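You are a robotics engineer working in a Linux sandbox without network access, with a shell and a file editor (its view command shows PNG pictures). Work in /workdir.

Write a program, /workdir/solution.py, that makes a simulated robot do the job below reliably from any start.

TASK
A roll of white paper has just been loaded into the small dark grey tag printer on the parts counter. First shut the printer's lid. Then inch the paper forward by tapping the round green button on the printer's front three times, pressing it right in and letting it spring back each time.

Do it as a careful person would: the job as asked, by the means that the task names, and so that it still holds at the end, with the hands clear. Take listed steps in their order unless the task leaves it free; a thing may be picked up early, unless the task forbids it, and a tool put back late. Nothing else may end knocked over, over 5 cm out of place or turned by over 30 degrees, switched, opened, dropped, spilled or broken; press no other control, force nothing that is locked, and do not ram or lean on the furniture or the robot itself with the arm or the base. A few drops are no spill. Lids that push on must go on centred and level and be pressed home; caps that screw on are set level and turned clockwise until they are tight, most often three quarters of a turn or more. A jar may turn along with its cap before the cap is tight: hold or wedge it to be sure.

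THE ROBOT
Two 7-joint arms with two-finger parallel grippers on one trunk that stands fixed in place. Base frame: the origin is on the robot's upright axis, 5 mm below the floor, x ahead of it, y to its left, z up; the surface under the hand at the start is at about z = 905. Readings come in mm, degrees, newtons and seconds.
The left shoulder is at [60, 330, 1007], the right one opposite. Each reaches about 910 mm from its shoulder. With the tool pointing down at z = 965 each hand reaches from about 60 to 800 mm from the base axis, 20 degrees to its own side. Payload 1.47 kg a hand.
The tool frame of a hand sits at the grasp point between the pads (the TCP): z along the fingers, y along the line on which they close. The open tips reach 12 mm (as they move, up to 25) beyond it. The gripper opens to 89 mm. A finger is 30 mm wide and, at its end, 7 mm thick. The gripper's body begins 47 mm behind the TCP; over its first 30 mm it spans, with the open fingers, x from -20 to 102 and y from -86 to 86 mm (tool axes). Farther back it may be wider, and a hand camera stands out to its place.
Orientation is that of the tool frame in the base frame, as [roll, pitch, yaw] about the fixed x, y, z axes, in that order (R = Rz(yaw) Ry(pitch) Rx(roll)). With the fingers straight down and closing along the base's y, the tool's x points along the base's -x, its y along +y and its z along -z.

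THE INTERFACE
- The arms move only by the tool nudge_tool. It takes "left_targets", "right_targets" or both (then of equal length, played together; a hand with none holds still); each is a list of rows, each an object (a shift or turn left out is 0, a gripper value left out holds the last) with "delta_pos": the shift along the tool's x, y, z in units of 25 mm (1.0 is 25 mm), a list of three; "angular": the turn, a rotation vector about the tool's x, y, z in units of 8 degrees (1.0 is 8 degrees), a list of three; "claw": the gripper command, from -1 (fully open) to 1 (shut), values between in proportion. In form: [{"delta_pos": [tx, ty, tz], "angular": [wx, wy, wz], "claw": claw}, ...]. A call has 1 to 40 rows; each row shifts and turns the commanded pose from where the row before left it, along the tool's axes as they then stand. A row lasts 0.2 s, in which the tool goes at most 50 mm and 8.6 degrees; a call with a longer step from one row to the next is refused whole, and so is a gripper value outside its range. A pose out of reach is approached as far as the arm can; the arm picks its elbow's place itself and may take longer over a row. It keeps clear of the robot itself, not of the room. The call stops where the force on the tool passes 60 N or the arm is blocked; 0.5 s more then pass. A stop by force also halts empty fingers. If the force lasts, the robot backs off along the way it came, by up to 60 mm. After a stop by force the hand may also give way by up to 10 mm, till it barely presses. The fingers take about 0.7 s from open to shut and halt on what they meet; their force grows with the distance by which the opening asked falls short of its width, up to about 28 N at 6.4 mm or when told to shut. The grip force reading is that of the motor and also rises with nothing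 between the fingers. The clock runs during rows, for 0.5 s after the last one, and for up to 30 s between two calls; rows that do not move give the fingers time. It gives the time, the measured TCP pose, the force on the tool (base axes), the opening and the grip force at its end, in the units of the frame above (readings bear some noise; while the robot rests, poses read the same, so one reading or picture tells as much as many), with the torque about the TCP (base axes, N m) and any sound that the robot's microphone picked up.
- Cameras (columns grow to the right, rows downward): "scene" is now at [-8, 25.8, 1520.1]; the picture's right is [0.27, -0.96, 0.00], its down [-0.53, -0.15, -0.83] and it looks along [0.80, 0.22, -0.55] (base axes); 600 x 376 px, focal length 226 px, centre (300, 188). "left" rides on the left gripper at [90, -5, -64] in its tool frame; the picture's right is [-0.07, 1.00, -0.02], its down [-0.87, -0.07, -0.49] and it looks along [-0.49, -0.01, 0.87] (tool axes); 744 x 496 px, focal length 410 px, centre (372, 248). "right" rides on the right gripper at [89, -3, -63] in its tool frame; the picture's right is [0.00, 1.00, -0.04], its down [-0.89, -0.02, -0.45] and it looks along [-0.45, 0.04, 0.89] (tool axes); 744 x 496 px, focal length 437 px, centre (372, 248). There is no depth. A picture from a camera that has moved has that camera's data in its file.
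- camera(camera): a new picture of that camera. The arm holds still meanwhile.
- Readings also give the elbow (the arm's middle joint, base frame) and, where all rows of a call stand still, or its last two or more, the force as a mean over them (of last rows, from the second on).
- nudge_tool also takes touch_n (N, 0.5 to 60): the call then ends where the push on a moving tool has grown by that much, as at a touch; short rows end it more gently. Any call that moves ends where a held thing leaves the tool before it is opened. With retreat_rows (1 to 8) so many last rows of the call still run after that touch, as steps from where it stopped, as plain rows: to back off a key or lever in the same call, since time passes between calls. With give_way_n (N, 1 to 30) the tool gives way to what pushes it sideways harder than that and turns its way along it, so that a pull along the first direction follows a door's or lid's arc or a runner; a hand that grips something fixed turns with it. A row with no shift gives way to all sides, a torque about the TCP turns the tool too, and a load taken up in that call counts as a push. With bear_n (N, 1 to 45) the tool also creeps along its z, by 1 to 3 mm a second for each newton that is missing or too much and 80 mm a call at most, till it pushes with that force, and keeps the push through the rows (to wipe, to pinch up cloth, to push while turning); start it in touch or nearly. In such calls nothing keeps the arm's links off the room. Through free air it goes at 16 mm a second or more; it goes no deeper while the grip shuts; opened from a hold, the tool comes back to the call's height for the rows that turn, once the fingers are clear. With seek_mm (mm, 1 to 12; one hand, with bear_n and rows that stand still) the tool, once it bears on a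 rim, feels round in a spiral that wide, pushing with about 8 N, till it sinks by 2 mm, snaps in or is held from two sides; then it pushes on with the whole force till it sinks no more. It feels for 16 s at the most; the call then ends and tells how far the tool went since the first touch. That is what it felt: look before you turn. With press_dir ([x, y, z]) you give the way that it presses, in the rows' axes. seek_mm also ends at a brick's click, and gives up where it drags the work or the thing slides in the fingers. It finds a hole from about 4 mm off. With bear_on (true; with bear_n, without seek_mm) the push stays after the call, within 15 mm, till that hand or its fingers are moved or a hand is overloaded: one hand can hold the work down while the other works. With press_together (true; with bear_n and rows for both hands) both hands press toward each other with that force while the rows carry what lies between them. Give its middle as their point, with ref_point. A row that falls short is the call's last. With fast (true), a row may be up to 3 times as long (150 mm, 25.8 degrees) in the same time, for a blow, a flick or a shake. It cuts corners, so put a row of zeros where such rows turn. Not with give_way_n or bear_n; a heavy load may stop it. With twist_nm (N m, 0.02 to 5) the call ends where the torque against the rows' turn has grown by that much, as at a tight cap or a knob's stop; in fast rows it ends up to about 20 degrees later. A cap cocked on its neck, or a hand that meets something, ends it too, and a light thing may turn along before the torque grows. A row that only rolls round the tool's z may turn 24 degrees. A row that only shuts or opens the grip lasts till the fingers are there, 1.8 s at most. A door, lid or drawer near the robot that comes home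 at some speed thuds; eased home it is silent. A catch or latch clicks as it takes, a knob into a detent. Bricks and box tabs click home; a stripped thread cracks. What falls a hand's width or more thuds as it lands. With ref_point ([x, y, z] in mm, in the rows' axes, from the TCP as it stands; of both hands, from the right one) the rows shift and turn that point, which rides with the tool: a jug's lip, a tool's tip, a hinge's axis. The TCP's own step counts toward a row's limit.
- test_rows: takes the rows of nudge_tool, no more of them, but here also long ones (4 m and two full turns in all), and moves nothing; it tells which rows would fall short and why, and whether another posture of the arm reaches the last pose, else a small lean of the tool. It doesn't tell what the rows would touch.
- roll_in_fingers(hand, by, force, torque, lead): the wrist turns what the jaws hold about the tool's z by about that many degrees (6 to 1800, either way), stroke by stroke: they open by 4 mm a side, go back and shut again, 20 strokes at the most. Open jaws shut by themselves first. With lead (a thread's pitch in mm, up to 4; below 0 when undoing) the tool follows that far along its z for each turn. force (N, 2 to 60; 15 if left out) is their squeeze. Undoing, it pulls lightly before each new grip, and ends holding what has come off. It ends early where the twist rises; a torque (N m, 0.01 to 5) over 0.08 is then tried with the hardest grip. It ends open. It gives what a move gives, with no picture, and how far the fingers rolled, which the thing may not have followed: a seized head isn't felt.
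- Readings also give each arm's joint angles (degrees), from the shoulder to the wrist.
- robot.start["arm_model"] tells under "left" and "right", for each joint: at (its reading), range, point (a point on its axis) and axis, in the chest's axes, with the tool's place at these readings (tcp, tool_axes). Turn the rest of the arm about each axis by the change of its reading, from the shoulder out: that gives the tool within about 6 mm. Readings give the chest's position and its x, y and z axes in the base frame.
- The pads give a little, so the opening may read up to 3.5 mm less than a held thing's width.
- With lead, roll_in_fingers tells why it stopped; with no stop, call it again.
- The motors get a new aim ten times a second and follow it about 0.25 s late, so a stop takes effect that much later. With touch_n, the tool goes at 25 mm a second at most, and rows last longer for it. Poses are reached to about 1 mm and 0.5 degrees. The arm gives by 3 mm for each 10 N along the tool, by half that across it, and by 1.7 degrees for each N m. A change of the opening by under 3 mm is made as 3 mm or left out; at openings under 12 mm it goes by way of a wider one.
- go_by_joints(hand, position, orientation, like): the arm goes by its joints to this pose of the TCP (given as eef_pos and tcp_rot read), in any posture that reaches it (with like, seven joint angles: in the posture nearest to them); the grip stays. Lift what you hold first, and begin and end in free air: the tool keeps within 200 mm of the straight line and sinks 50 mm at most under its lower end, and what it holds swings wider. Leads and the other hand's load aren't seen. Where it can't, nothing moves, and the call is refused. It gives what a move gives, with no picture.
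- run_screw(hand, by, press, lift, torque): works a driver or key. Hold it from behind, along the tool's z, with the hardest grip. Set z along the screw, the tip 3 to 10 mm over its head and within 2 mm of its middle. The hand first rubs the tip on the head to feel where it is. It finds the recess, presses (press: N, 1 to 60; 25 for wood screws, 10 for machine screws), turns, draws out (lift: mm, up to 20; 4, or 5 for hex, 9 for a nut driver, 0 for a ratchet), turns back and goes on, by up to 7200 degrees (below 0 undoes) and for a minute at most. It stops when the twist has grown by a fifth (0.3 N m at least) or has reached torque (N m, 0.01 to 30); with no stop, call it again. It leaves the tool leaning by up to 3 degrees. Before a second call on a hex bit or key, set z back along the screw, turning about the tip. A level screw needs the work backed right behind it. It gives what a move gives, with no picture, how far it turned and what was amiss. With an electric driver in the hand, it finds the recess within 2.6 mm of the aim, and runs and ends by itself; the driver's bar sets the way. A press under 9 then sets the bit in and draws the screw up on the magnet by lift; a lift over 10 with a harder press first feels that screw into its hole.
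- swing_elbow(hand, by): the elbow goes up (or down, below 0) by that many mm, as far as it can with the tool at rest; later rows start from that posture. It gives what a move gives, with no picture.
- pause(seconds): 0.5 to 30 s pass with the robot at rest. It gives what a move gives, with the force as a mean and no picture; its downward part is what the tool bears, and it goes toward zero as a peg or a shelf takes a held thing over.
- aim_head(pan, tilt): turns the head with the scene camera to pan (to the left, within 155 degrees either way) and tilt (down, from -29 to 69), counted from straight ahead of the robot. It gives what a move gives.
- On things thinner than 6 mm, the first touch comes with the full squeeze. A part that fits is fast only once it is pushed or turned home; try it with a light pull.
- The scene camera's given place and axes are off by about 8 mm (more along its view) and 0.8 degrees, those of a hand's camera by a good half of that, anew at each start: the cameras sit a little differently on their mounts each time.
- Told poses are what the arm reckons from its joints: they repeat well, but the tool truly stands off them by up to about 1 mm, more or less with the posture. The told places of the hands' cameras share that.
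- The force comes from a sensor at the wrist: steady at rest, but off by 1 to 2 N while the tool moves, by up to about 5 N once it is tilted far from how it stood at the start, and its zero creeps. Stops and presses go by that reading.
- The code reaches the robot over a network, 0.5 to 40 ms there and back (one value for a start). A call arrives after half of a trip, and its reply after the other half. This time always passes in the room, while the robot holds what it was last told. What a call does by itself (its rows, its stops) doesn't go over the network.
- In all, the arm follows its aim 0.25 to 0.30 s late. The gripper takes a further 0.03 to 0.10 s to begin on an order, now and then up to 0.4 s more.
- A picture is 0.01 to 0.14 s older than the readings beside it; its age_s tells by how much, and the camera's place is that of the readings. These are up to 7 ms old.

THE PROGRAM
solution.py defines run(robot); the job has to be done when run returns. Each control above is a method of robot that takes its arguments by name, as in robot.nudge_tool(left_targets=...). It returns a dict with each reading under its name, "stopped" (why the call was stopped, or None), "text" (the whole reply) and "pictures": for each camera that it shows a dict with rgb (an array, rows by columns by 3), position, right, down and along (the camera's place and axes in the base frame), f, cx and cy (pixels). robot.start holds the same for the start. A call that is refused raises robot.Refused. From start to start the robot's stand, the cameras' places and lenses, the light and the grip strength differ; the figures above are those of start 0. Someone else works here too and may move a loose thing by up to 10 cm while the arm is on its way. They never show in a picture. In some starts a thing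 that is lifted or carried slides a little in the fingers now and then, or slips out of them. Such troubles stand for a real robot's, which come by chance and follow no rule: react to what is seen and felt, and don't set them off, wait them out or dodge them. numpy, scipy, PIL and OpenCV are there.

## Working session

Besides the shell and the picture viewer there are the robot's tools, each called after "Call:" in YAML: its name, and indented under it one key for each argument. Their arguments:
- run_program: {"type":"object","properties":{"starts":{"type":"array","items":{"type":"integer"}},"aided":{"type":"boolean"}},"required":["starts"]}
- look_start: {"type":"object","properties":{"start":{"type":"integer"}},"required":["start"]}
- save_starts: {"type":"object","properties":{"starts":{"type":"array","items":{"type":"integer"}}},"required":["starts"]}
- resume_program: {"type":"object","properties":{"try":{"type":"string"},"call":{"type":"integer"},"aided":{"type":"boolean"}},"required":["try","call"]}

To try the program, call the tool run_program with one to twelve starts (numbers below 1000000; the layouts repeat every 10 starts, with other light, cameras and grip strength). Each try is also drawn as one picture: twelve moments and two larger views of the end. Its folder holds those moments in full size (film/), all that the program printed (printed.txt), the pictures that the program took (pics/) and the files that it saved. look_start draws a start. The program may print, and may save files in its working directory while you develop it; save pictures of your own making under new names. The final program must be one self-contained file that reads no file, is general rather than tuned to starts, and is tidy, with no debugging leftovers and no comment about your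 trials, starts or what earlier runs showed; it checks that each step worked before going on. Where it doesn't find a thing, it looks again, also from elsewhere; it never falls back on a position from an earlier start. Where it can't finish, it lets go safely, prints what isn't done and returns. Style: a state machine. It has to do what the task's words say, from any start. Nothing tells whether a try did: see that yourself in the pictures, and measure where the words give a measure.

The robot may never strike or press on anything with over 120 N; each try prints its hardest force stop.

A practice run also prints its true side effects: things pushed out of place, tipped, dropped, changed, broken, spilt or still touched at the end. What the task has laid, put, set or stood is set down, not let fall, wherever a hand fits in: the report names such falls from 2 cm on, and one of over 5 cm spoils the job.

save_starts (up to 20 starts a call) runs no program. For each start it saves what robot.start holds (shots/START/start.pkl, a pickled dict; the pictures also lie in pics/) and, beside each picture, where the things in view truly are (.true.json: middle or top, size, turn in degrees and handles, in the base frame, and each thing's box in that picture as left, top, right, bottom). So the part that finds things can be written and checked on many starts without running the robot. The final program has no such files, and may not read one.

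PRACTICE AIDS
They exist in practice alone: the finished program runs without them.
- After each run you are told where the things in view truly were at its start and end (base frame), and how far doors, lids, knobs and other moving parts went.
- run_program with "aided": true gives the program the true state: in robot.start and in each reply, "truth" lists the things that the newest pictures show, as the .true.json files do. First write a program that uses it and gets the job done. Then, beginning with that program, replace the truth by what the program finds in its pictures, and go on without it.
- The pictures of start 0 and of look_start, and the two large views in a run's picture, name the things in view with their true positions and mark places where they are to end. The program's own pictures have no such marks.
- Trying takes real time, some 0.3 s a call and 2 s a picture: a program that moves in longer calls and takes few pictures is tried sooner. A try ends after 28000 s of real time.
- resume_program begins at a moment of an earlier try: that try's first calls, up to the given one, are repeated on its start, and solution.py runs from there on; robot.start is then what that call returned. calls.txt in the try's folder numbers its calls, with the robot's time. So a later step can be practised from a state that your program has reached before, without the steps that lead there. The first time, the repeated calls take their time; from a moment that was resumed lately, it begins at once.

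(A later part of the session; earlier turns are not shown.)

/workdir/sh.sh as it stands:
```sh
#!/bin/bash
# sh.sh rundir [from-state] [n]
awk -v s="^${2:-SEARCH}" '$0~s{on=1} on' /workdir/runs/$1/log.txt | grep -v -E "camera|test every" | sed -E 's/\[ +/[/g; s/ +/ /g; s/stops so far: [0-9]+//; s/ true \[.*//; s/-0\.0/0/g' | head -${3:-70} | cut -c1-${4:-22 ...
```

```bash
cd /workdir && ./sh.sh 015_start7 LATCH 60 330; ./sh.sh 015_start12 STEADY 50 135
```

```text
LATCH_LID
 nu l 45.9 tcp [-6.3 3.9 173. ] F [-1.1 -0.8 2.5] Fo [0 1 0] J [40, 2, -14, 114, 31, 30, -46] lid 2.6 btn 0 a touch in row 9; it went on from row 16
 nu l 50.4 tcp [-5.9 4.2 170.3] F [-1. -0.9 2.2] Fo [0 0 0] J [40, 1, -12, 116, 34, 28, -48] lid 2.6 btn 0 a touch in row 16; it went on from row 24
 nu l 56.0 tcp [-8.7 5.1 150.8] F [-2.5 -0.9 4.1] Fo [0 0 0] J [39, 1, -10, 120, 43, 21, -58] lid 0 btn 0 heard: click , the hardest at 60 N stopped in row 26 (left hand): the force on the tool passed its limit at 60 N (the readings are from after the stop); the commanded pose is now the measured one
RECOVER
 nu l 59.9 tcp [-28.9 240.8 337. ] F [-1. -1.1 4.3] Fo [0 0 0] J [38, -31, -36, 124, 48, 42, -77] lid 0 btn 0 , the hardest at 60 N
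SEARCH
 locate 0.79 btn True [-1.2 -12.2 -1.1 0.1 16.4] 0.2s
SURVEY
 go l 61.9 tcp [-221.9 193.6 411.9] F [-1. 0.1 1.3] Fo [0 0 0] J [30, -31, 0, 95, -8, 95, -121] lid 0 btn 0 , the hardest at 60 N
 go r 63.6 tcp [-255.4 -204.6 411.3] F [0. 0.4 0.1] Fo [0 0 1] J [30, -31, 0, 95, -7, 95, -121] lid 0 btn 0 , the hardest at 60 N
 nu r 65.8 tcp [-265.5 -179.4 379.3] F [0.1 0.5 0.5] Fo [-1 0 1] J [52, -46, -11, 114, -15, 79, -169] lid 0 btn 0 , the hardest at 60 N
 locate 0.94 btn True [1.2 -0.5 -1.1 0.2 0. ] 0.1s
 nu l 67.9 tcp [-186.1 116.2 329. ] F [-0.4 0.3 2.4] Fo [0 0 0] J [43, -39, -4, 124, -18, 60, -154] lid 0 btn 0 , the hardest at 60 N
 locate 0.92 btn True [2.1 -2.8 -1.1 0.2 0. ] 0.1s
 nu l 74.0 tcp [-77.1 207.2 339.1] F [-1. -0.4 4.3] Fo [0 1 0] J [28, -40, -17, 137, 45, 27, -62] lid 0 btn 0 , the hardest at 60 N
 locate 0.78 btn False [2. -1. -1.4 0.3 -0.2] 0.8s
 calibrate [0.94, 0.92, 0.79] [2.5 -2.1 -3. 0.2 0. ] felt (None,) [0.1 -0. 0.2 -2.6 1. -0.3] [0.3 0.2 0.2 -4.2 1.6 -6.7]
 locate 0.94 btn True [2.9 -3.4 -3. 0.1 -0.1] 0.1s
LOWER_LID
 nu l 78.0 tcp [-2.8 3.6 201.9] F [-1.1 -0.5 2.9] Fo [0 1 0] J [28, 1, -2, 110, 27, 35, -42] lid 0 btn 0 , the hardest at 60 N
 locate 0.87 btn True [2.9 -3.2 -3. 0.1 -0.1] 0.1s
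 nu l 80.8 tcp [-5.1 3.3 166.8] F [-0.9 -0.8 2.5] Fo [0 0 0] J [28, 2, -2, 114, 30, 30, -45] lid 0 btn 0 , the hardest at 60 N
LATCH_LID
 nu l 84.6 tcp [-5.4 3.4 162.7] F [-0.8 -0.5 2. ] Fo [0 0 0] J [28, 2, -1, 115, 31, 29, -46] lid 0 btn 0 a touch in row 13; it went on from row 17 , the hardest at 60 N
 nu l 89.2 tcp [-5.2 3.8 162.5] F [-1. -1. 1.8] Fo [0 0 0] J [28, 2, -1, 115, 31, 29, -45] lid 0 btn 0 a touch in row 16; it went on from row 24 , the hardest at 60 N
 nu l 95.1 tcp [-5.9 3. 161.5] F [-1.2 -0.9 2.6] Fo [0 0 0] J [27, 2, 0, 117, 35, 24, -50] lid 0 btn 0 a touch in row 23; it went on from row 34 , the hardest at 60 N
 nu l 101.4 tcp [-5.8 4.4 161.1] F [-0.9 -0.7 2.1] Fo [1 0 0] J [27, 1, 2, 120, 42, 19, -57] lid 0 btn 0 a touch in row 25; it went on from row 37 , the hardest at 60 N
 nu l 102.5 tcp [-5. 3.4 207.3] F [-1.1 -0.7 2.2] Fo [0 1 0] J [25, 1, 1, 109, 26, 35, -40] lid 0 btn 0 , the hardest at 60 N
 locate 0.88 btn True [3.2 -3.4 -3. 0.1 -0.2] 0.1s
STEADY
 nu l 105.6 tcp [125.2 3.7 156. ] F [-1.5 -1.3 2.1] Fo [1 1 0] J [15, 30, 2, 76, 36, 52, -66] lid 0 btn 0 , the hardest at 60 N
 nu l 107.1 tcp [123.7 4.6 152. ] F [0.8 -1.8 20.6] Fo [0 1 0] J [14, 29, 3, 79, 38, 48, -68] lid 0 btn 0 , the hardest at 60 N
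 nu l 108.3 tcp [123.1 4.7 151.8] F [4.6 -1.4 29.7] Fo [0 1 0] J [14, 28, 4, 81, 39, 46, -69] lid 0 btn 0 , the hardest at 60 N
 nu l 109.0 tcp [123.1 4.7 151.8] F [7. -2.4 32.1] Fo [0 1 0] J [14, 28, 4, 81, 39, 46, -69] lid 0 btn 0 , the hardest at 60 N
 nu l 109.7 tcp [123.1 4.7 151.8] F [6.6 -2.2 32.4] Fo [0 0 0] J [14, 28, 4, 81, 39, 46, -69] lid 0 btn 0 , the hardest at 60 N
 nu l 110.5 tcp [123.1 4.7 151.8] F [6.4 -2.2 32.3] Fo [0 0 0] J [14, 28, 4, 81, 39, 46, -69] lid 0 btn 0 , the hardest at 60 N
 nu l 111.2 tcp [123. 4.7 151.8] F [6.5 -2.1 32.1] Fo [0 0 0] J [14, 28, 4, 81, 39, 46, -69] lid 0 btn 0 , the hardest at 60 N
AIM
 nu r 111.9 tcp [-259. -174.4 376.9] F [0.1 0.5 -0.2] Fo [6 -2 33] J [55, -45, -12, 114, -16, 79, -168] lid 0 btn 0 , the hardest at 60 N
 locate 0.87 btn True [3.4 -2.9 -3. 0. -0. ] 0.1s
 nu r 118.8 tcp [-127.4 -82.9 286.5] F [0.3 1.1 0.2] Fo [7 -2 32] J [16, -31, 15, 137, 3, 18, 6] lid 0 btn 0 , the hardest at 60 N
 locate 0.89 btn True [-0.3 2.5 -2.8 0.2 1.1] 0.2s
 calibrate [0.87, 0.88] [-1.5 -1.5 1.4 0.4 0.4] felt (np.float64(894.9463390546609),) [0. 0. 0. 0. 0. 0.] [0.5 -0.2 0.3 -3. 2.1 -10.3]
 nu r 120.8 tcp [-107.6 -47.2 263.9] F [0.7 0.3 -0.7] Fo [6 -1 32] J [-8, -1, 55, 95, -33, 76, 42] lid 0 btn 0 , the hardest at 60 N
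 nu r 123.5 tcp [-63.5 -45.5 94.1] F [0.2 0.7 -0.2] Fo [7 -2 31] J [-3, 14, 51, 109, -52, 60, 61] lid 0 btn 0 , the hardest at 60 N
 nu r 125.5 tcp [-45. -45.9 93.8] F [-0.1 0.6 -0.4] Fo [6 -2 31] J [-2, 17, 49, 106, -53, 62, 60] lid 0 btn 0 , the hardest at 60 N
TAP
 nu r 126.2 tcp [-40.1 -46.1 94.1] F [-0. 0.7 -0.4] Fo [7 -2 31] J [-2, 18, 49, 104, -54, 62, 60] lid 0 btn 0 , the hardest at 60 N
 nu r 126.9 tcp [-38.8 -46. 93.3] F [-2.4 0.5 -0.3] Fo [7 -2 31] J [-2, 18, 49, 104, -54, 62, 60] lid 0 btn 0 , the hardest at 60 N
 nu r 127.7 tcp [-38.7 -45.7 93.3] F [-6. -1. 0.2] Fo [7 -2 31] J [-1, 18, 49, 104, -54, 62, 60] lid 0 btn 0.3 , the hardest at 60 N
 nu r 128.4 tcp [-37.6 -45.7 93.6] F [-8.5 -1.8 0.7] Fo [7 -2 31] J [-1, 19, 49, 104, -54, 63, 60] lid 0 btn 1.1 , the hardest at 60 N
 nu r 129.1 tcp [-36.5 -45.5 93.5] F [-12.1 -1.9 1.1] Fo [8 -3 31] J [-1, 19, 49, 103, -54, 63, 60] lid 0 btn 2.1 , the hardest at 60 N
 nu r 129.8 tcp [-36. -45.2 93.6] F [-13.7 -2.1 1.2] Fo [7 -2 31] J [-1, 19, 48, 103, -54, 63, 60] lid 0 btn 2.7 heard: click , the hardest at 60 N
 nu r 130.8 tcp [-34.1 -44.8 93.7] F [-29.2 -7.3 4.9] Fo [9 -3 30] J [0, 20, 48, 102, -54, 64, 59] lid 0 btn 4.0 , the hardest at 60 N
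 nu r 131.7 tcp [-45. -47.2 92.7] F [0.1 0.6 -0.5] Fo [7 -2 31] J [-2, 17, 49, 106, -53, 61, 60] lid 0 btn 0 , the hardest at 60 N
TAP
 nu r 133.1 tcp [-34.2 -45.7 93.3] F [-30.5 -8.7 5.6] Fo [8 -2 30] J [0, 20, 48, 102, -54, 64, 59] lid 0 btn 4.0 heard: click , the hardest at 60 N
 nu r 134.0 tcp [-45.5 -47.1 93.3] F [0.1 0.8 -0.2] Fo [6 -2 31] J [-1, 16, 48, 106, -53, 61, 60] lid 0 btn 0 , the hardest at 60 N
TAP
STEADY
 nu l 58.9 tcp [123.6 4.6 152.7] F [0.2 0.3 0.3] Fo [0 0 1] J [-18, 47, 55, 70, -51, 42, 21] lid 0 btn 0
 nu l 60.5 tcp [122.7 5.7 152.6] F [3.7 3.4 22.9] Fo [0 0 1] J [-19, 46, 54, 73, -52, 39, 22] lid 0 btn 0
 nu l 61.5 tcp [122.4 6.1 152.4] F [7. 2.3 29.7] Fo [0 0 1] J [-19, 45, 54, 74, -52, 37, 24] lid 0 btn 0
 nu l 62.2 tcp [122.5 6.3 152. ] F [8.8 -2.9 30. ] Fo [0 0 1] J [-20, 45, 54, 75, -53, 37, 24] lid 0 btn 0
 nu l 63.0 tcp [122.5 6.1 152. ] F [7. 2.5 31. ] Fo [0 0 1] J [-19, 45, 54, 75, -52, 37, 24] lid 0 btn 0
 nu l 63.8 tcp [122.5 6.1 152. ] F [8.4 -0.3 30. ] Fo [0 0 1] J [-20, 45, 54, 75, -52, 37, 24] lid 0 btn 0
 nu l 64.6 tcp [122.5 6.1 152. ] F [8.8 -0.3 30.2] Fo [0 0 1] J [-19, 45, 54, 75, -52, 37, 24] lid 0 btn 0
AIM
 nu r 66.2 tcp [-286. 101.8 393.7] F [-0.2 -0. 0.5] Fo [8 0 30] J [78, -29, -36, 96, -20, 76, -176] lid 0 btn 0
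 locate 0.67 btn True [1.8 1. -6.6 0.1 0. ] 0.9s
 test right hand would fall short: row 6 (row 6: the arm is stretched; short by 5.0 mm and 7.0 degrees; another posture of the arm reac
 test right hand would fall short: row 6, 7 (row 6: the arm is stretched; short by 10.0 mm and 14.0 degrees; another posture of the arm
 test right hand would fall short: row 6, 7 (row 6: the arm is stretched; short by 10.0 mm and 14.0 degrees; another posture of the arm
RECOVER
 nu l 68.3 tcp [123. 3.9 152.9] F [0.4 0.2 0.5] Fo [0 0 0] J [-18, 46, 54, 70, -49, 42, 20] lid 0 btn 0
 nu l 72.3 tcp [-31.3 238.7 336.7] F [0.2 0.3 -0.1] Fo [0 0 1] J [-115, 35, 152, 129, -80, 41, 75] lid 0 btn 0
SEARCH
 locate 0.59 btn True [7.3 -15.3 -6.7 0. 3.6] 1.0s
SURVEY
 go l 78.8 tcp [-92.5 401.9 410.7] F [0.3 -0.1 -0.2] Fo [0 0 1] J [29, -31, 0, 95, -7, 95, -121] lid 0 btn 0
 go r 80.7 tcp [-402.2 147. 410.1] F [-0.1 -0.6 0.7] Fo [0 0 0] J [30, -31, 0, 95, -8, 96, -121] lid 0 btn 0
 nu r 83.7 tcp [-280. 130.4 373.7] F [-0. -0.1 0.8] Fo [0 0 0] J [46, -25, -12, 103, -8, 69, -175] lid 0 btn 0
 locate 0.79 btn True [1.5 0.4 -6.5 0.1 -0.2] 0.3s
 nu l 85.8 tcp [-50.3 269.6 323.3] F [0.5 0.3 0.1] Fo [0 0 1] J [38, -27, -8, 116, -19, 55, -155] lid 0 btn 0
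 locate 0.84 btn True [-1.4 1. -6.2 -0.5 0.3] 0.1s
 nu l 93.0 tcp [-77.3 212.8 333.8] F [0. 0.3 -0.4] Fo [0 0 1] J [14, -25, 19, 125, -59, 36, 77] lid 0 btn 0
 locate 0.68 btn False [0.2 0.4 -6.3 -0.1 1. ] 0.3s
 calibrate [0.8, 0.86, 0.82] [2.7 -0.3 -3.2 0.3 0. ] felt (None,) [0. -0.3 -0.1 0. 0.3 6.1] [0. 0.2 0.2 0.1 -0.9 -6.5]
 locate 0.80 btn True [2.7 -0.5 -3.2 0.3 -0.2] 0.2s
STEADY
 nu l 99.3 tcp [124.8 6.1 155.4] F [0.9 0.2 0.1] Fo [0 0 0] J [5, 35, 14, 74, -10, 32, 2] lid 0 btn 0
 nu l 100.9 tcp [124.2 6.1 152.4] F [3.1 1. 16.8] Fo [0 0 1] J [6, 34, 14, 77, -10, 29, 2] lid 0 btn 0
 nu l 102.1 tcp [123.7 6.6 152.1] F [5.5 -0. 25.8] Fo [0 0 1] J [6, 33, 13, 78, -11, 26, 3] lid 0 btn 0
 nu l 102.8 tcp [123.6 6.5 152.1] F [5.2 2. 25.9] Fo [0 0 1] J [6, 33, 13, 78, -11, 27, 3] lid 0 btn 0
 nu l 103.6 tcp [123.5 6.6 152.1] F [7. -0.1 25.8] Fo [0 0 1] J [6, 33, 13, 78, -11, 26, 3] lid 0 btn 0
 nu l 104.4 tcp [123.5 6.6 152.1] F [6.8 -0.1 25.7] Fo [0 0 0] J [6, 33, 13, 78, -11, 26, 3] lid 0 btn 0
 nu l 105.2 tcp [123.5 6.6 152.1] F [6.7 -0.2 25.8] Fo [0 0 1] J [6, 33, 13, 78, -11, 26, 3] lid 0 btn 0
AIM
 nu r 106.8 tcp [-273.8 133.3 376.3] F [-0.2 -0. 0.7] Fo [7 0 26] J [49, -24, -14, 102, -8, 70, -175] lid 0 btn 0
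 locate 0.74 btn True [3.1 -0. -3.2 0.3 -0.2] 0.2s
 test right hand would fall short: row 6 (row 6: the arm is stretched; short by 5.0 mm and 6.0 degrees; another posture of the arm reac
 test right hand would fall short: row 6 (row 6: the arm is stretched; short by 5.0 mm and 6.0 degrees; another posture of the arm reac
 nu r 113.1 tcp [-147.7 -42.8 287.6] F [-0.1 0.1 0.9] Fo [6 0 26] J [26, 4, -16, 98, 53, 44, -69] lid 0 btn 0
 locate 0.76 btn True [0.6 3.9 -3.1 -0.1 0.7] 0.1s
 calibrate [0.75, 0.77] [0.2 0.3 1.8 0. -0.4] felt (np.float64(896.3494379815953),) [0. 0. 0. 0. 0. 0.] [0.3 0.3 0.3 2.8 -0.9 -8.8]
 nu r 114.7 tcp [-107.3 -45.7 264.7] F [-0.7 -0.3 0.8] Fo [7 -1 26] J [40, 16, -24, 81, 10, 49, -41] lid 0 btn 0
 nu r 117.3 tcp [-61.2 -44. 94.1] F [0. -0.5 0.9] Fo [7 0 26] J [38, 28, -18, 92, 15, 27, -43] lid 0 btn 0
 nu r 119.1 tcp [-42.8 -44.2 93.7] F [-0.1 0. 0.8] Fo [7 0 26] J [38, 31, -18, 87, 15, 28, -42] lid 0 btn 0
TAP
```

```bash
cd /workdir && wc -l src/*.py && cat mk.sh sh.sh && cat src/c_motion.py
```

```text
  101 src/a_geometry.py
  289 src/b_vision.py
  192 src/c_motion.py
  252 src/d_job.py
   61 src/z_debug.py
  895 total
#!/bin/bash
# mk.sh [debug [hackfile]]
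cd /workdir
cat src/a_geometry.py src/b_vision.py src/c_motion.py src/d_job.py > vis.py
cp vis.py solution.py
[ "$1" = debug ] && cat src/z_debug.py $2 >> solution.py
python -m py_compile solution.py && wc -l solution.py
#!/bin/bash
# sh.sh rundir [from-state] [n]
awk -v s="^${2:-SEARCH}" '$0~s{on=1} on' /workdir/runs/$1/log.txt | grep -v -E "camera|test every" | sed -E 's/\[ +/[/g; s/ +/ /g; s/stops so far: [0-9]+//; s/ true \[.*//; s/-0\.0/0/g' | head -${3:-70} | cut -c1-${4:-220}

# ---------------------------------------------------------------------------
# Moving an arm. A pose is a pair: the TCP's position and the tool's axes.
# ---------------------------------------------------------------------------
ROW_MM, ROW_DEGREES, ROWS_PER_CALL = 25.0, 8.0, 40
WIDEST_GAP = 89.0
POSE_TOLERANCE = 12.0
ARM_N_PER_MM = np.array([2.6, 2.6, 1.4])
MOST_STRAIN_MM = 34.0
HOME_JOINTS = [29, -30, 0, 93, -7, 96, -121]


class Setback(Exception):
    """A step didn't work out."""


class Arm:
    def __init__(self, robot, name, readings):
        self.robot, self.name, self.readings = robot, name, readings
        self.side = 1 if name == 'left' else -1
        self.station = None
        self.pushed = np.zeros(3)
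        self.clicks = 0

    @property
    def position(self):
        return np.array(self.readings[f'{self.name}_eef_pos'], float)

    @property
    def axes(self):
        return Rotation.from_euler('xyz', self.readings[f'{self.name}_tcp_rot'], degrees=True).as_matrix()

    @property
    def force(self):
        return np.array(self.readings[f'{self.name}_ft_force'], float)

    def _rows(self, poses, step, turn=ROW_DEGREES):
        position, axes = self.position, self.axes
        rows = []
        for goal, goal_axes in poses:
            shift = goal - position
            spin = Rotation.from_matrix(axes.T @ goal_axes).as_rotvec(degrees=True)
            count = int(np.ceil(max(1, np.linalg.norm(shift) / step, np.linalg.norm(spin) / turn)))
            for _ in range(count):
                rows.append({'delta_pos': (shift @ axes / count / ROW_MM).tolist(),
                             'angular': (spin / count / ROW_DEGREES).tolist()})
                axes = axes @ Rotation.from_rotvec(spin / count, degrees=True).as_matrix()
            position = goal
        return rows

    def _play(self, rows, **options):
        for first in range(0, len(rows), ROWS_PER_CALL):
            targets = {f'{self.name}_targets': rows[first:first + ROWS_PER_CALL]}
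            self._take(self.robot.nudge_tool(**targets, **options))

    def _take(self, reply):
        self.readings.update(reply)
        self.clicks += str(reply.get('heard')).count('click')
        if reply['stopped']:
            self.pushed = np.zeros(3)
            raise Setback(f"the {self.name} arm stopped: {reply['stopped']}")

    def choose(self, paths):
        """The first of the paths that is in reach all the way."""
        for path in paths:
            reply = self.robot.test_rows(**{f'{self.name}_targets': self._rows(path, 80, 20)})
            if 'fall short' not in reply['text']:
                return path
        raise Setback(f"the {self.name} hand can't reach its place")

    def follow(self, poses, step=40.0, gap=None, **options):
        """Goes through the poses in straight lines, `step` mm in a row."""
        self.ease()
        rows = self._rows(poses, step)
        if gap is not None:
            rows[0]['claw'] = 1 - 2 * gap / WIDEST_GAP
        self._play(rows, **options)
        if np.linalg.norm(self.position - poses[-1][0]) > POSE_TOLERANCE:
            raise Setback(f'the {self.name} hand fell short')

    def go_home(self, outward=200.0):
        """Goes through free air into a posture from which all later poses can be reached."""
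        self.station = None
        position = np.array([360, outward * self.side, COUNTER_ABOUT + 400])
        axes = tool_axes(heading(-10 * self.side, -68), heading(-150 * self.side))
        orientation = Rotation.from_matrix(axes).as_euler('xyz', degrees=True)
        try:
            self._take(self.robot.go_by_joints(hand=self.name, position=position.tolist(),
                                               orientation=orientation.tolist(), like=HOME_JOINTS))
        except self.robot.Refused:
            self.follow([(position, axes)])

    def take_station(self, poses):
        """Goes to the first of the poses that is in reach. `back_out` returns there."""
        path = self.choose(self._way_to(*pose) for pose in poses)
        self.station = None
        self.follow(path)
        self.station = path[-1]

    def _way_to(self, goal, axes):
        """To bring the camera from under the hand on top, the wrist has to roll inward."""
        if self.axes[2, 0] > 0 or axes[2, 0] < 0:
            return [(goal, axes)]
        third = (goal - self.position) / 3
        return [(goal - 2 * third, tool_axes(-UP, heading(-100 * self.side))),
                (goal - third, tool_axes(heading(azimuth_of(axes[:, 2]), -60), UP)),
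                (goal, axes)]

    def back_out(self):
        """Lets go, draws the hand back along its fingers, lifts it and returns to its station."""
        self.ease()
        if self.station is not None and np.linalg.norm(self.position - self.station[0]) > POSE_TOLERANCE:
            back = self.position - 70 * self.axes[:, 2]
            lift = max(self.station[0][2] - 50 - back[2], 0)
            self._play(self._rows([(back, self.axes), (back + lift * UP, self.axes), self.station], 25))

    def press(self, direction, force, reach):
        """Goes at most `reach` along `direction` until it presses with `force`, and backs off."""
        deepest = self.position + reach * unit(direction)
        rows = self._rows([(deepest, self.axes)], 2.5)
        retreat = {'delta_pos': (-0.5 * unit(direction) @ self.axes).tolist()}
        self._play(rows + [retreat], touch_n=force, retreat_rows=1)

    def push(self, shift, step=12.0):
        """Shifts the aim. The arm is springy, so against a surface this builds up force."""
        self.pushed = self.pushed + shift
        self._play(self._rows([(self.position + shift, self.axes)], step))

    def ease(self):
        """Takes back all pushes."""
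        if self.pushed.any():
            self.push(-self.pushed)


# ---------------------------------------------------------------------------
# The poses. `side` is 1 for the left arm and -1 for the right.
# ---------------------------------------------------------------------------
TIP_UPPER_EDGE = np.array([12.0, 0.0, 25.0])
TIP_LOWER_EDGE = np.array([-12.0, 0.0, 25.0])
OPEN_TIP = 19.0
HOOK_GAP, HOOK_RADIUS, HOOK_DOWN_TO = 70.0, 185.0, 40.0
LATCH_RADIUS, STEADY_RADIUS = 225.0, 95.0
LID_TOP, LID_HALF_WIDTH = LID[1][2], LID[1][1]


def lookout_pose(printer, origin, distance, height, pitch):
    """The camera, under the hand, looks at the printer from the direction of `origin`."""
    middle = printer.to_base([100, 0, 0])
    azimuth = azimuth_of(middle[:2] - origin)
    return (middle - distance * heading(azimuth) + height * UP,
            tool_axes(heading(azimuth, pitch), -heading(azimuth)))


def watch_poses(printer, side):
    return [lookout_pose(printer, (x, 260 * side), 400, height, -58)
            for x, height in ((300, 400), (200, 380), (80, 350))]


def facing_poses(printer, side):
    return [lookout_pose(printer, (100, y * side), 310, 330, -52) for y in (120, 220, 330)]


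def flank_poses(printer, side):
    return [printer.pose([x, y * side, 340], tool_axes(heading(-slant * side, -22), UP))
            for x, y, slant in ((-30, 240, 55), (-80, 210, 45), (-130, 160, 35))]


def front_poses(printer, side):
    return [printer.pose([x, y * side, 290], tool_axes(heading(-slant * side, pitch), UP))
            for x, y, slant, pitch in ((-150, 40, 0, -35), (-130, 80, 20, -35), (-110, 40, 0, -45))]


def hook_pose(printer, side, slant, angle, depth, room):
    """The jaws straddle the lid's side edge by `depth`, with `room` between finger and top."""
    fingers = heading(-slant * side, np.interp(angle, [45, 90], [-35, -15]))
    outward = tool_axes(fingers, lid_axes(angle)[:, 2])[:, 0]
    edge = lid_point(angle, [HOOK_RADIUS, LID_HALF_WIDTH * side, LID_TOP])
    return printer.pose(edge + fingers * (depth - OPEN_TIP) + outward * (room - HOOK_GAP / 2),
                        tool_axes(fingers, side * np.cross(fingers, outward)))


def lid_touch_pose(printer, fingers, angle, radius, room):
    """The shut fingertips are `room` over the lid's top."""
    axes = tool_axes(fingers, UP)
    return printer.pose(lid_point(angle, [radius, 0, LID_TOP + room]) - axes @ TIP_LOWER_EDGE, axes)


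def button_pose(printer, fingers, room, above=0.0):
    """The shut fingertips are `room` in front of the button."""
    axes = tool_axes(fingers, AHEAD)
    return printer.pose(BUTTON_FACE - room * AHEAD + above * UP - axes @ TIP_UPPER_EDGE, axes)
```

```bash
cd /workdir && cat src/d_job.py src/z_debug.py
```

```text
# ---------------------------------------------------------------------------
# The job.
# ---------------------------------------------------------------------------
TAPS = 3
MOST_SETBACKS = 1
MOVED_MM = 7.0
LID_STEEP, LID_OVER_CATCH, LID_SHUT = 55.0, 5.0, 1.4
GUARD_N, LID_GUARD_N = 5.0, 12.0
LATCH_FORCES_N = (10.0, 25.0, 45.0, 50.0)
STEADY_N, BUTTON_LIMIT_N = 34.0, 46.0
HOLD_BACK_N = 10.0
BUTTON_ROOM = 7.0


class State(Enum):
    SEARCH = auto()
    SURVEY = auto()
    HOOK_LID = auto()
    LOWER_LID = auto()
    LATCH_LID = auto()
    STEADY = auto()
    AIM = auto()
    TAP = auto()
    CLEAR = auto()
    RECOVER = auto()
    DONE = auto()
    GIVEN_UP = auto()


class Job:
    """Each state is a method that returns the next state or raises a Setback."""

    def __init__(self, robot):
        self.robot = robot
        readings = dict(robot.start)
        self.arms = [Arm(robot, name, readings) for name in ('left', 'right')]
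        self.lid_arm, self.button_arm = self.arms
        self.sight = Sight()
        self.printer = self.felt_height = None
        self.latched = False
        self.taps = self.setbacks = 0
        self.stroke, self.tap_force = BUTTON_ROOM - 2, None

    def run(self):
        state = State.SEARCH
        while state not in (State.DONE, State.GIVEN_UP):
            try:
                state = getattr(self, state.name.lower())()
            except (Setback, self.robot.Refused) as trouble:
                print(f'{state.name}: {trouble}')
                state = State.RECOVER
        if state is State.DONE:
            print(f'Done: the lid is shut and the button was tapped {self.taps} times.')
        else:
            print(f"Not finished: the lid is {'shut' if self.latched else 'not shut'}, "
                  f'and {self.taps} of {TAPS} taps are done.')

    def view(self, camera):
        return View(camera, self.robot.camera(camera=camera)['pictures'][camera])

    def look(self):
        """Updates the printer from the button hand's camera; tells whether it has moved."""
        seen = self.sight.locate(self.view(self.button_arm.name), self.printer)
        if seen is None:
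            raise Setback('the printer is out of sight')
        moved = seen.shift_from(self.printer) > MOVED_MM
        self.printer = seen if moved else self.printer.with_lid(seen.lid)
        return moved

    def check_unmoved(self):
        if self.look():
            raise Setback('the printer has moved')

    def measure(self, stations, felt_height=None):
        """Looks from each (arm, pose maker) in turn and fits the printer to all the pictures."""
        views, lids = [], []
        for arm, make_poses in stations:
            poses = make_poses(self.printer, arm.side)
            first = self.setbacks % len(poses)  # Each new attempt looks from elsewhere.
            arm.take_station(poses[first:] + poses[:first])
            view = self.view(arm.name)
            seen = self.sight.locate(view, self.printer)
            if seen is not None:
                self.printer = seen
                views.append(view)
                lids.append(seen.lid)
        if len(views) < 2:
            raise Setback('the printer is out of sight')
        fitted = self.sight.calibrate(views, self.printer.with_lid(np.median(lids)), felt_height)
        if fitted is None:
            raise Setback("the pictures disagree on the printer's place")
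        self.printer = fitted

    def search_views(self):
        for camera in ('scene', 'left', 'right'):
            yield self.view(camera)
        for arm in self.arms:
            arm.go_home(outward=360)
            yield self.view(arm.name)
        for pan in (0, 40, -40):
            self.robot.aim_head(pan=pan, tilt=35)
            yield self.view('scene')

    def search(self):
        for view in self.search_views():
            seen = self.sight.locate(view, self.printer)
            if seen is not None:
                self.printer = seen
                self.lid_arm, self.button_arm = self.arms if seen.yaw > -18 else self.arms[::-1]
                return State.SURVEY
        raise Setback('no printer is to be seen')

    def survey(self):
        for arm in self.arms:
            arm.go_home()
        self.measure([(self.button_arm, watch_poses), (self.lid_arm, facing_poses),
                      (self.lid_arm, flank_poses)])
        self.check_unmoved()
        self.latched = self.latched and self.printer.lid < LID_SHUT
        if not self.latched:
            return State.HOOK_LID if self.printer.lid > LID_STEEP else State.LOWER_LID
        return State.STEADY if self.taps < TAPS else State.DONE

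    def hook_lid(self):
        """Draws the upright lid forward by its side edge until its top can be reached."""
        arm, lid = self.lid_arm, self.printer.lid
        marks = [(lid, -70, 12), (lid, 25, 12),
                 *((angle, 28, 0) for angle in np.linspace(lid - 5, HOOK_DOWN_TO, 7)),
                 (HOOK_DOWN_TO, 28, 15), (HOOK_DOWN_TO, -50, 15)]
        path = arm.choose(([hook_pose(self.printer, arm.side, slant, *mark) for mark in marks]
                                    for slant in (55, 47, 63)))
        arm.follow(path[:1], gap=HOOK_GAP)
        self.check_unmoved()
        arm.follow(path[1:2], step=5, touch_n=GUARD_N)
        arm.follow(path[2:-2], step=8, touch_n=LID_GUARD_N)
        arm.follow(path[-2:], step=15)
        self.look()
        if self.printer.lid > LID_STEEP:
            raise Setback("the lid didn't come along")
        return State.LOWER_LID

    def lower_lid(self):
        """Guides the lid down to its catch with the shut fingertips."""
        arm, lid = self.lid_arm, max(self.printer.lid, LID_OVER_CATCH)
        marks = [(lid, 35), (lid, 12), *((angle, 0) for angle in np.linspace(lid, LID_OVER_CATCH, 5))]
        path = arm.choose((
            [lid_touch_pose(self.printer, heading(-slant * arm.side, pitch), angle, LATCH_RADIUS, room)
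             for angle, room in marks] for slant, pitch in ((55, -50), (55, -38), (70, -40), (40, -45))))
        arm.follow([(arm.position + 60 * UP, path[0][1]), path[0]], gap=0)
        self.check_unmoved()
        arm.clicks = 0
        arm.follow(path[1:], step=8, touch_n=LID_GUARD_N)
        return State.LATCH_LID

    def latch_lid(self):
        """Presses on the lid's free edge, harder and harder, until the catch takes."""
        arm = self.lid_arm
        above = (arm.position + 40 * UP, arm.axes)
        for force in LATCH_FORCES_N:
            arm.press(-UP - 0.1 * AHEAD, force, reach=25 + 1.25 * force)
            if arm.clicks or arm.position[2] < above[0][2] - 65:
                break
        arm.follow([above])
        self.look()
        self.latched = self.printer.lid < LID_SHUT
        if not self.latched:
            raise Setback('the lid is still ajar')
        return State.STEADY if self.taps < TAPS else State.CLEAR

    def steady(self):
        """Bears down on the shut lid, since a stiff button would push the printer away."""
        arm = self.lid_arm
        path = arm.choose((
            [lid_touch_pose(self.printer, heading(-slant * arm.side, pitch), 0, STEADY_RADIUS, room)
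             for room in (50, 8)] for slant, pitch in ((70, -50), (70, -38), (55, -35))))
        arm.follow(path, step=15)
        start, idle = arm.position, arm.force
        wanted = STEADY_N * UP + HOLD_BACK_N * self.printer.axes[:, 0]
        for _ in range(6):
            strain = start + arm.pushed - arm.position
            goal = strain + (arm.force - idle - wanted) / ARM_N_PER_MM
            arm.push(goal * min(1, MOST_STRAIN_MM / np.linalg.norm(goal)) - strain, step=5)
            if (arm.force - idle) @ UP < 2:
                raise Setback("the fingers didn't meet the lid")
        self.felt_height = (arm.position + arm.axes @ TIP_LOWER_EDGE)[2] - HINGE[2] - LID_TOP
        return State.AIM

    def aim(self):
        """Measures the printer with the button hand's own camera and goes before the button."""
        arm = self.button_arm
        self.measure([(arm, watch_poses), (arm, front_poses)], self.felt_height)
        marks = [(70, 170), (45, 90), (25, 0), (BUTTON_ROOM, 0)]
        path = arm.choose((
            [button_pose(self.printer, heading(slant, pitch), *mark) for mark in marks]
            for slant, pitch in ((-30, -55), (-15, -55), (-30, -45), (0, -50))))
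        arm.follow(path[:1], gap=0)
        self.view(arm.name)
        arm.follow(path[1:3], step=20)
        arm.follow(path[3:], step=3, touch_n=GUARD_N)
        return State.TAP

    def tap(self):
        """One press: in to the click, on to the button's stop, and back out."""
        arm, inward = self.button_arm, self.printer.axes[:, 0]
        start, idle = arm.position, arm.force
        arm.clicks = 0
        try:
            arm.push(self.stroke * inward, step=6)
            while not arm.clicks:
                if ((idle - arm.force) @ inward > BUTTON_LIMIT_N / 1.4
                        or (arm.position - start) @ inward > BUTTON_ROOM + 3 * BUTTON_TRAVEL):
                    raise Setback("the button didn't click")
                arm.push(2 * inward)
            if self.tap_force is None:
                self.tap_force = min(1.45 * (idle - arm.force) @ inward + 3, BUTTON_LIMIT_N)
            while (missing := self.tap_force - (idle - arm.force) @ inward) > 0:
                if (arm.position - start) @ inward > BUTTON_ROOM + 5 * BUTTON_TRAVEL:
                    raise Setback('the printer gives way')
                arm.push((missing / 1.8 + 2.5) * inward, step=6)
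        finally:
            self.taps += bool(arm.clicks)
        self.stroke = arm.pushed @ inward
        arm.ease()
        if (idle - arm.force) @ inward > 3 or (arm.position - start) @ inward > 3:
            raise Setback("the fingers didn't come off the button")
        return State.TAP if self.taps < TAPS else State.CLEAR

    def clear(self):
        """Takes both hands away and has a last look at the lid."""
        self.withdraw()
        self.look()
        if self.printer.lid > LID_SHUT:
            raise Setback('the lid looks ajar')
        return State.DONE

    def withdraw(self):
        self.button_arm.back_out()
        self.lid_arm.back_out()

    def recover(self):
        self.setbacks += 1
        try:
            self.withdraw()
        except (Setback, self.robot.Refused) as trouble:
            print(f'RECOVER: {trouble}')
            return State.RECOVER if self.setbacks <= MOST_SETBACKS else State.GIVEN_UP
        return State.SEARCH if self.setbacks <= MOST_SETBACKS else State.GIVEN_UP


def run(robot):
    Job(robot).run()


# ------------------------------ development only ------------------------------
import pickle, time
np.set_printoptions(precision=1, suppress=True, linewidth=220)
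_log = open('log.txt', 'w')
def LOG(*a): print(*a, file=_log, flush=True)
class Spy:
    def __init__(s, r):
        s._r = r; s.start = r.start; s.Refused = r.Refused; s.T = {}; s.n = 0; s.job = None; s.note(r.start)
    def note(s, o):
        t = o.get('truth') or []
        if isinstance(t, dict): t = t.get('things', t)
        s.fresh = {x['name']: x for x in t}; s.T.update(s.fresh)
    def true(s):
        T = s.T
        if 'print button' not in T or 'printer lid' not in T: return None
        b = np.array(T['print button']['handles'][0]); p = np.array(T['printer lid']['pivot'])
        d = p - b; yaw = np.degrees(np.arctan2(d[1], d[0]) - np.arctan2(50, 234))
        R = Printer(0, 0, 0, yaw, 0).axes
        return Printer(*(((b - R @ [-14 + T['print button']['now'], -50, 77.5]) + (p - R @ HINGE)) / 2), yaw, T['printer lid']['now'])
    def __getattr__(s, k):
        f = getattr(s._r, k)
        def g(**kw):
            try: o = f(**kw)
            except s.Refused as e:
                LOG('   ', k, 'REFUSED', e); print(k, 'REFUSED', str(e)[:150]); raise
            s.note(o); P = s.true() or (s.job and s.job.printer)
            if k == 'camera':
                s.n += 1
                pickle.dump({'pic': o['pictures'][kw['camera']], 'true': s.true() and s.true().values}, open(f"v{s.n:02d}_{kw['camera']}.pkl", 'wb'))
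                LOG('    camera', s.n, kw['camera'])
            elif k == 'test_rows': LOG('    test', o['text'][-250:].replace('\n', ' | '))
            elif k in ('nudge_tool', 'go_by_joints'):
                h = kw.get('hand') or ('left' if 'left_targets' in kw else 'right'); oh = 'left' if h == 'right' else 'right'
                P = P or Printer(0, 0, 0, 0, 0)
                ex = [l[:160] for l in o['text'].split('\n') if not l.startswith(('time_s', 'left_', 'right_', 'chest', 'head')) and 'allow a turn' not in l]
                LOG('   ', k[:2], h[0], o['time_s'], 'tcp', P.to_local(np.array(o[h + '_eef_pos'])), 'F', np.array(o[h + '_ft_force']) @ P.axes, 'Fo', (np.array(o[oh + '_ft_force']) @ P.axes).round().astype(int),
                    'J', np.round(o[h + '_joint angles']).astype(int).tolist(), 'lid', s.fresh.get('printer lid', {}).get('now'), 'btn', s.fresh.get('print button', {}).get('now'), *ex)
            return o
        return g
def run(robot):
    spy = Spy(robot); job = Job(spy); spy.job = job
    def wrap(name):
        f = getattr(job, name)
        def g():
            LOG(name.upper(), 'true', spy.true() and spy.true().values); return f()
        setattr(job, name, g)
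    for st in State:
        if hasattr(job, st.name.lower()): wrap(st.name.lower())
    def err(p): return None if p is None else p.values - (spy.true().values if spy.true() else 0)
    loc, cal = job.sight.locate, job.sight.calibrate
    def locate(v, *a, **k):
        t = time.process_time(); p = loc(v, *a, **k); LOG(f'      locate {v.share:.2f} btn {v.button is not None}', err(p), f'{time.process_time() - t:.1f}s'); return p
    def calibrate(vs, *a, **k):
        p = cal(vs, *a, **k); LOG('      calibrate', [round(v.share, 2) for v in vs], err(p), 'felt', a[1:], job.sight.mounts['left'], job.sight.mounts['right'])
        if spy.true(): print('cal', err(p))
        return p
    job.sight.locate, job.sight.calibrate = locate, calibrate
    if 'HACK' in globals(): HACK(job, spy)
    job.run()
```

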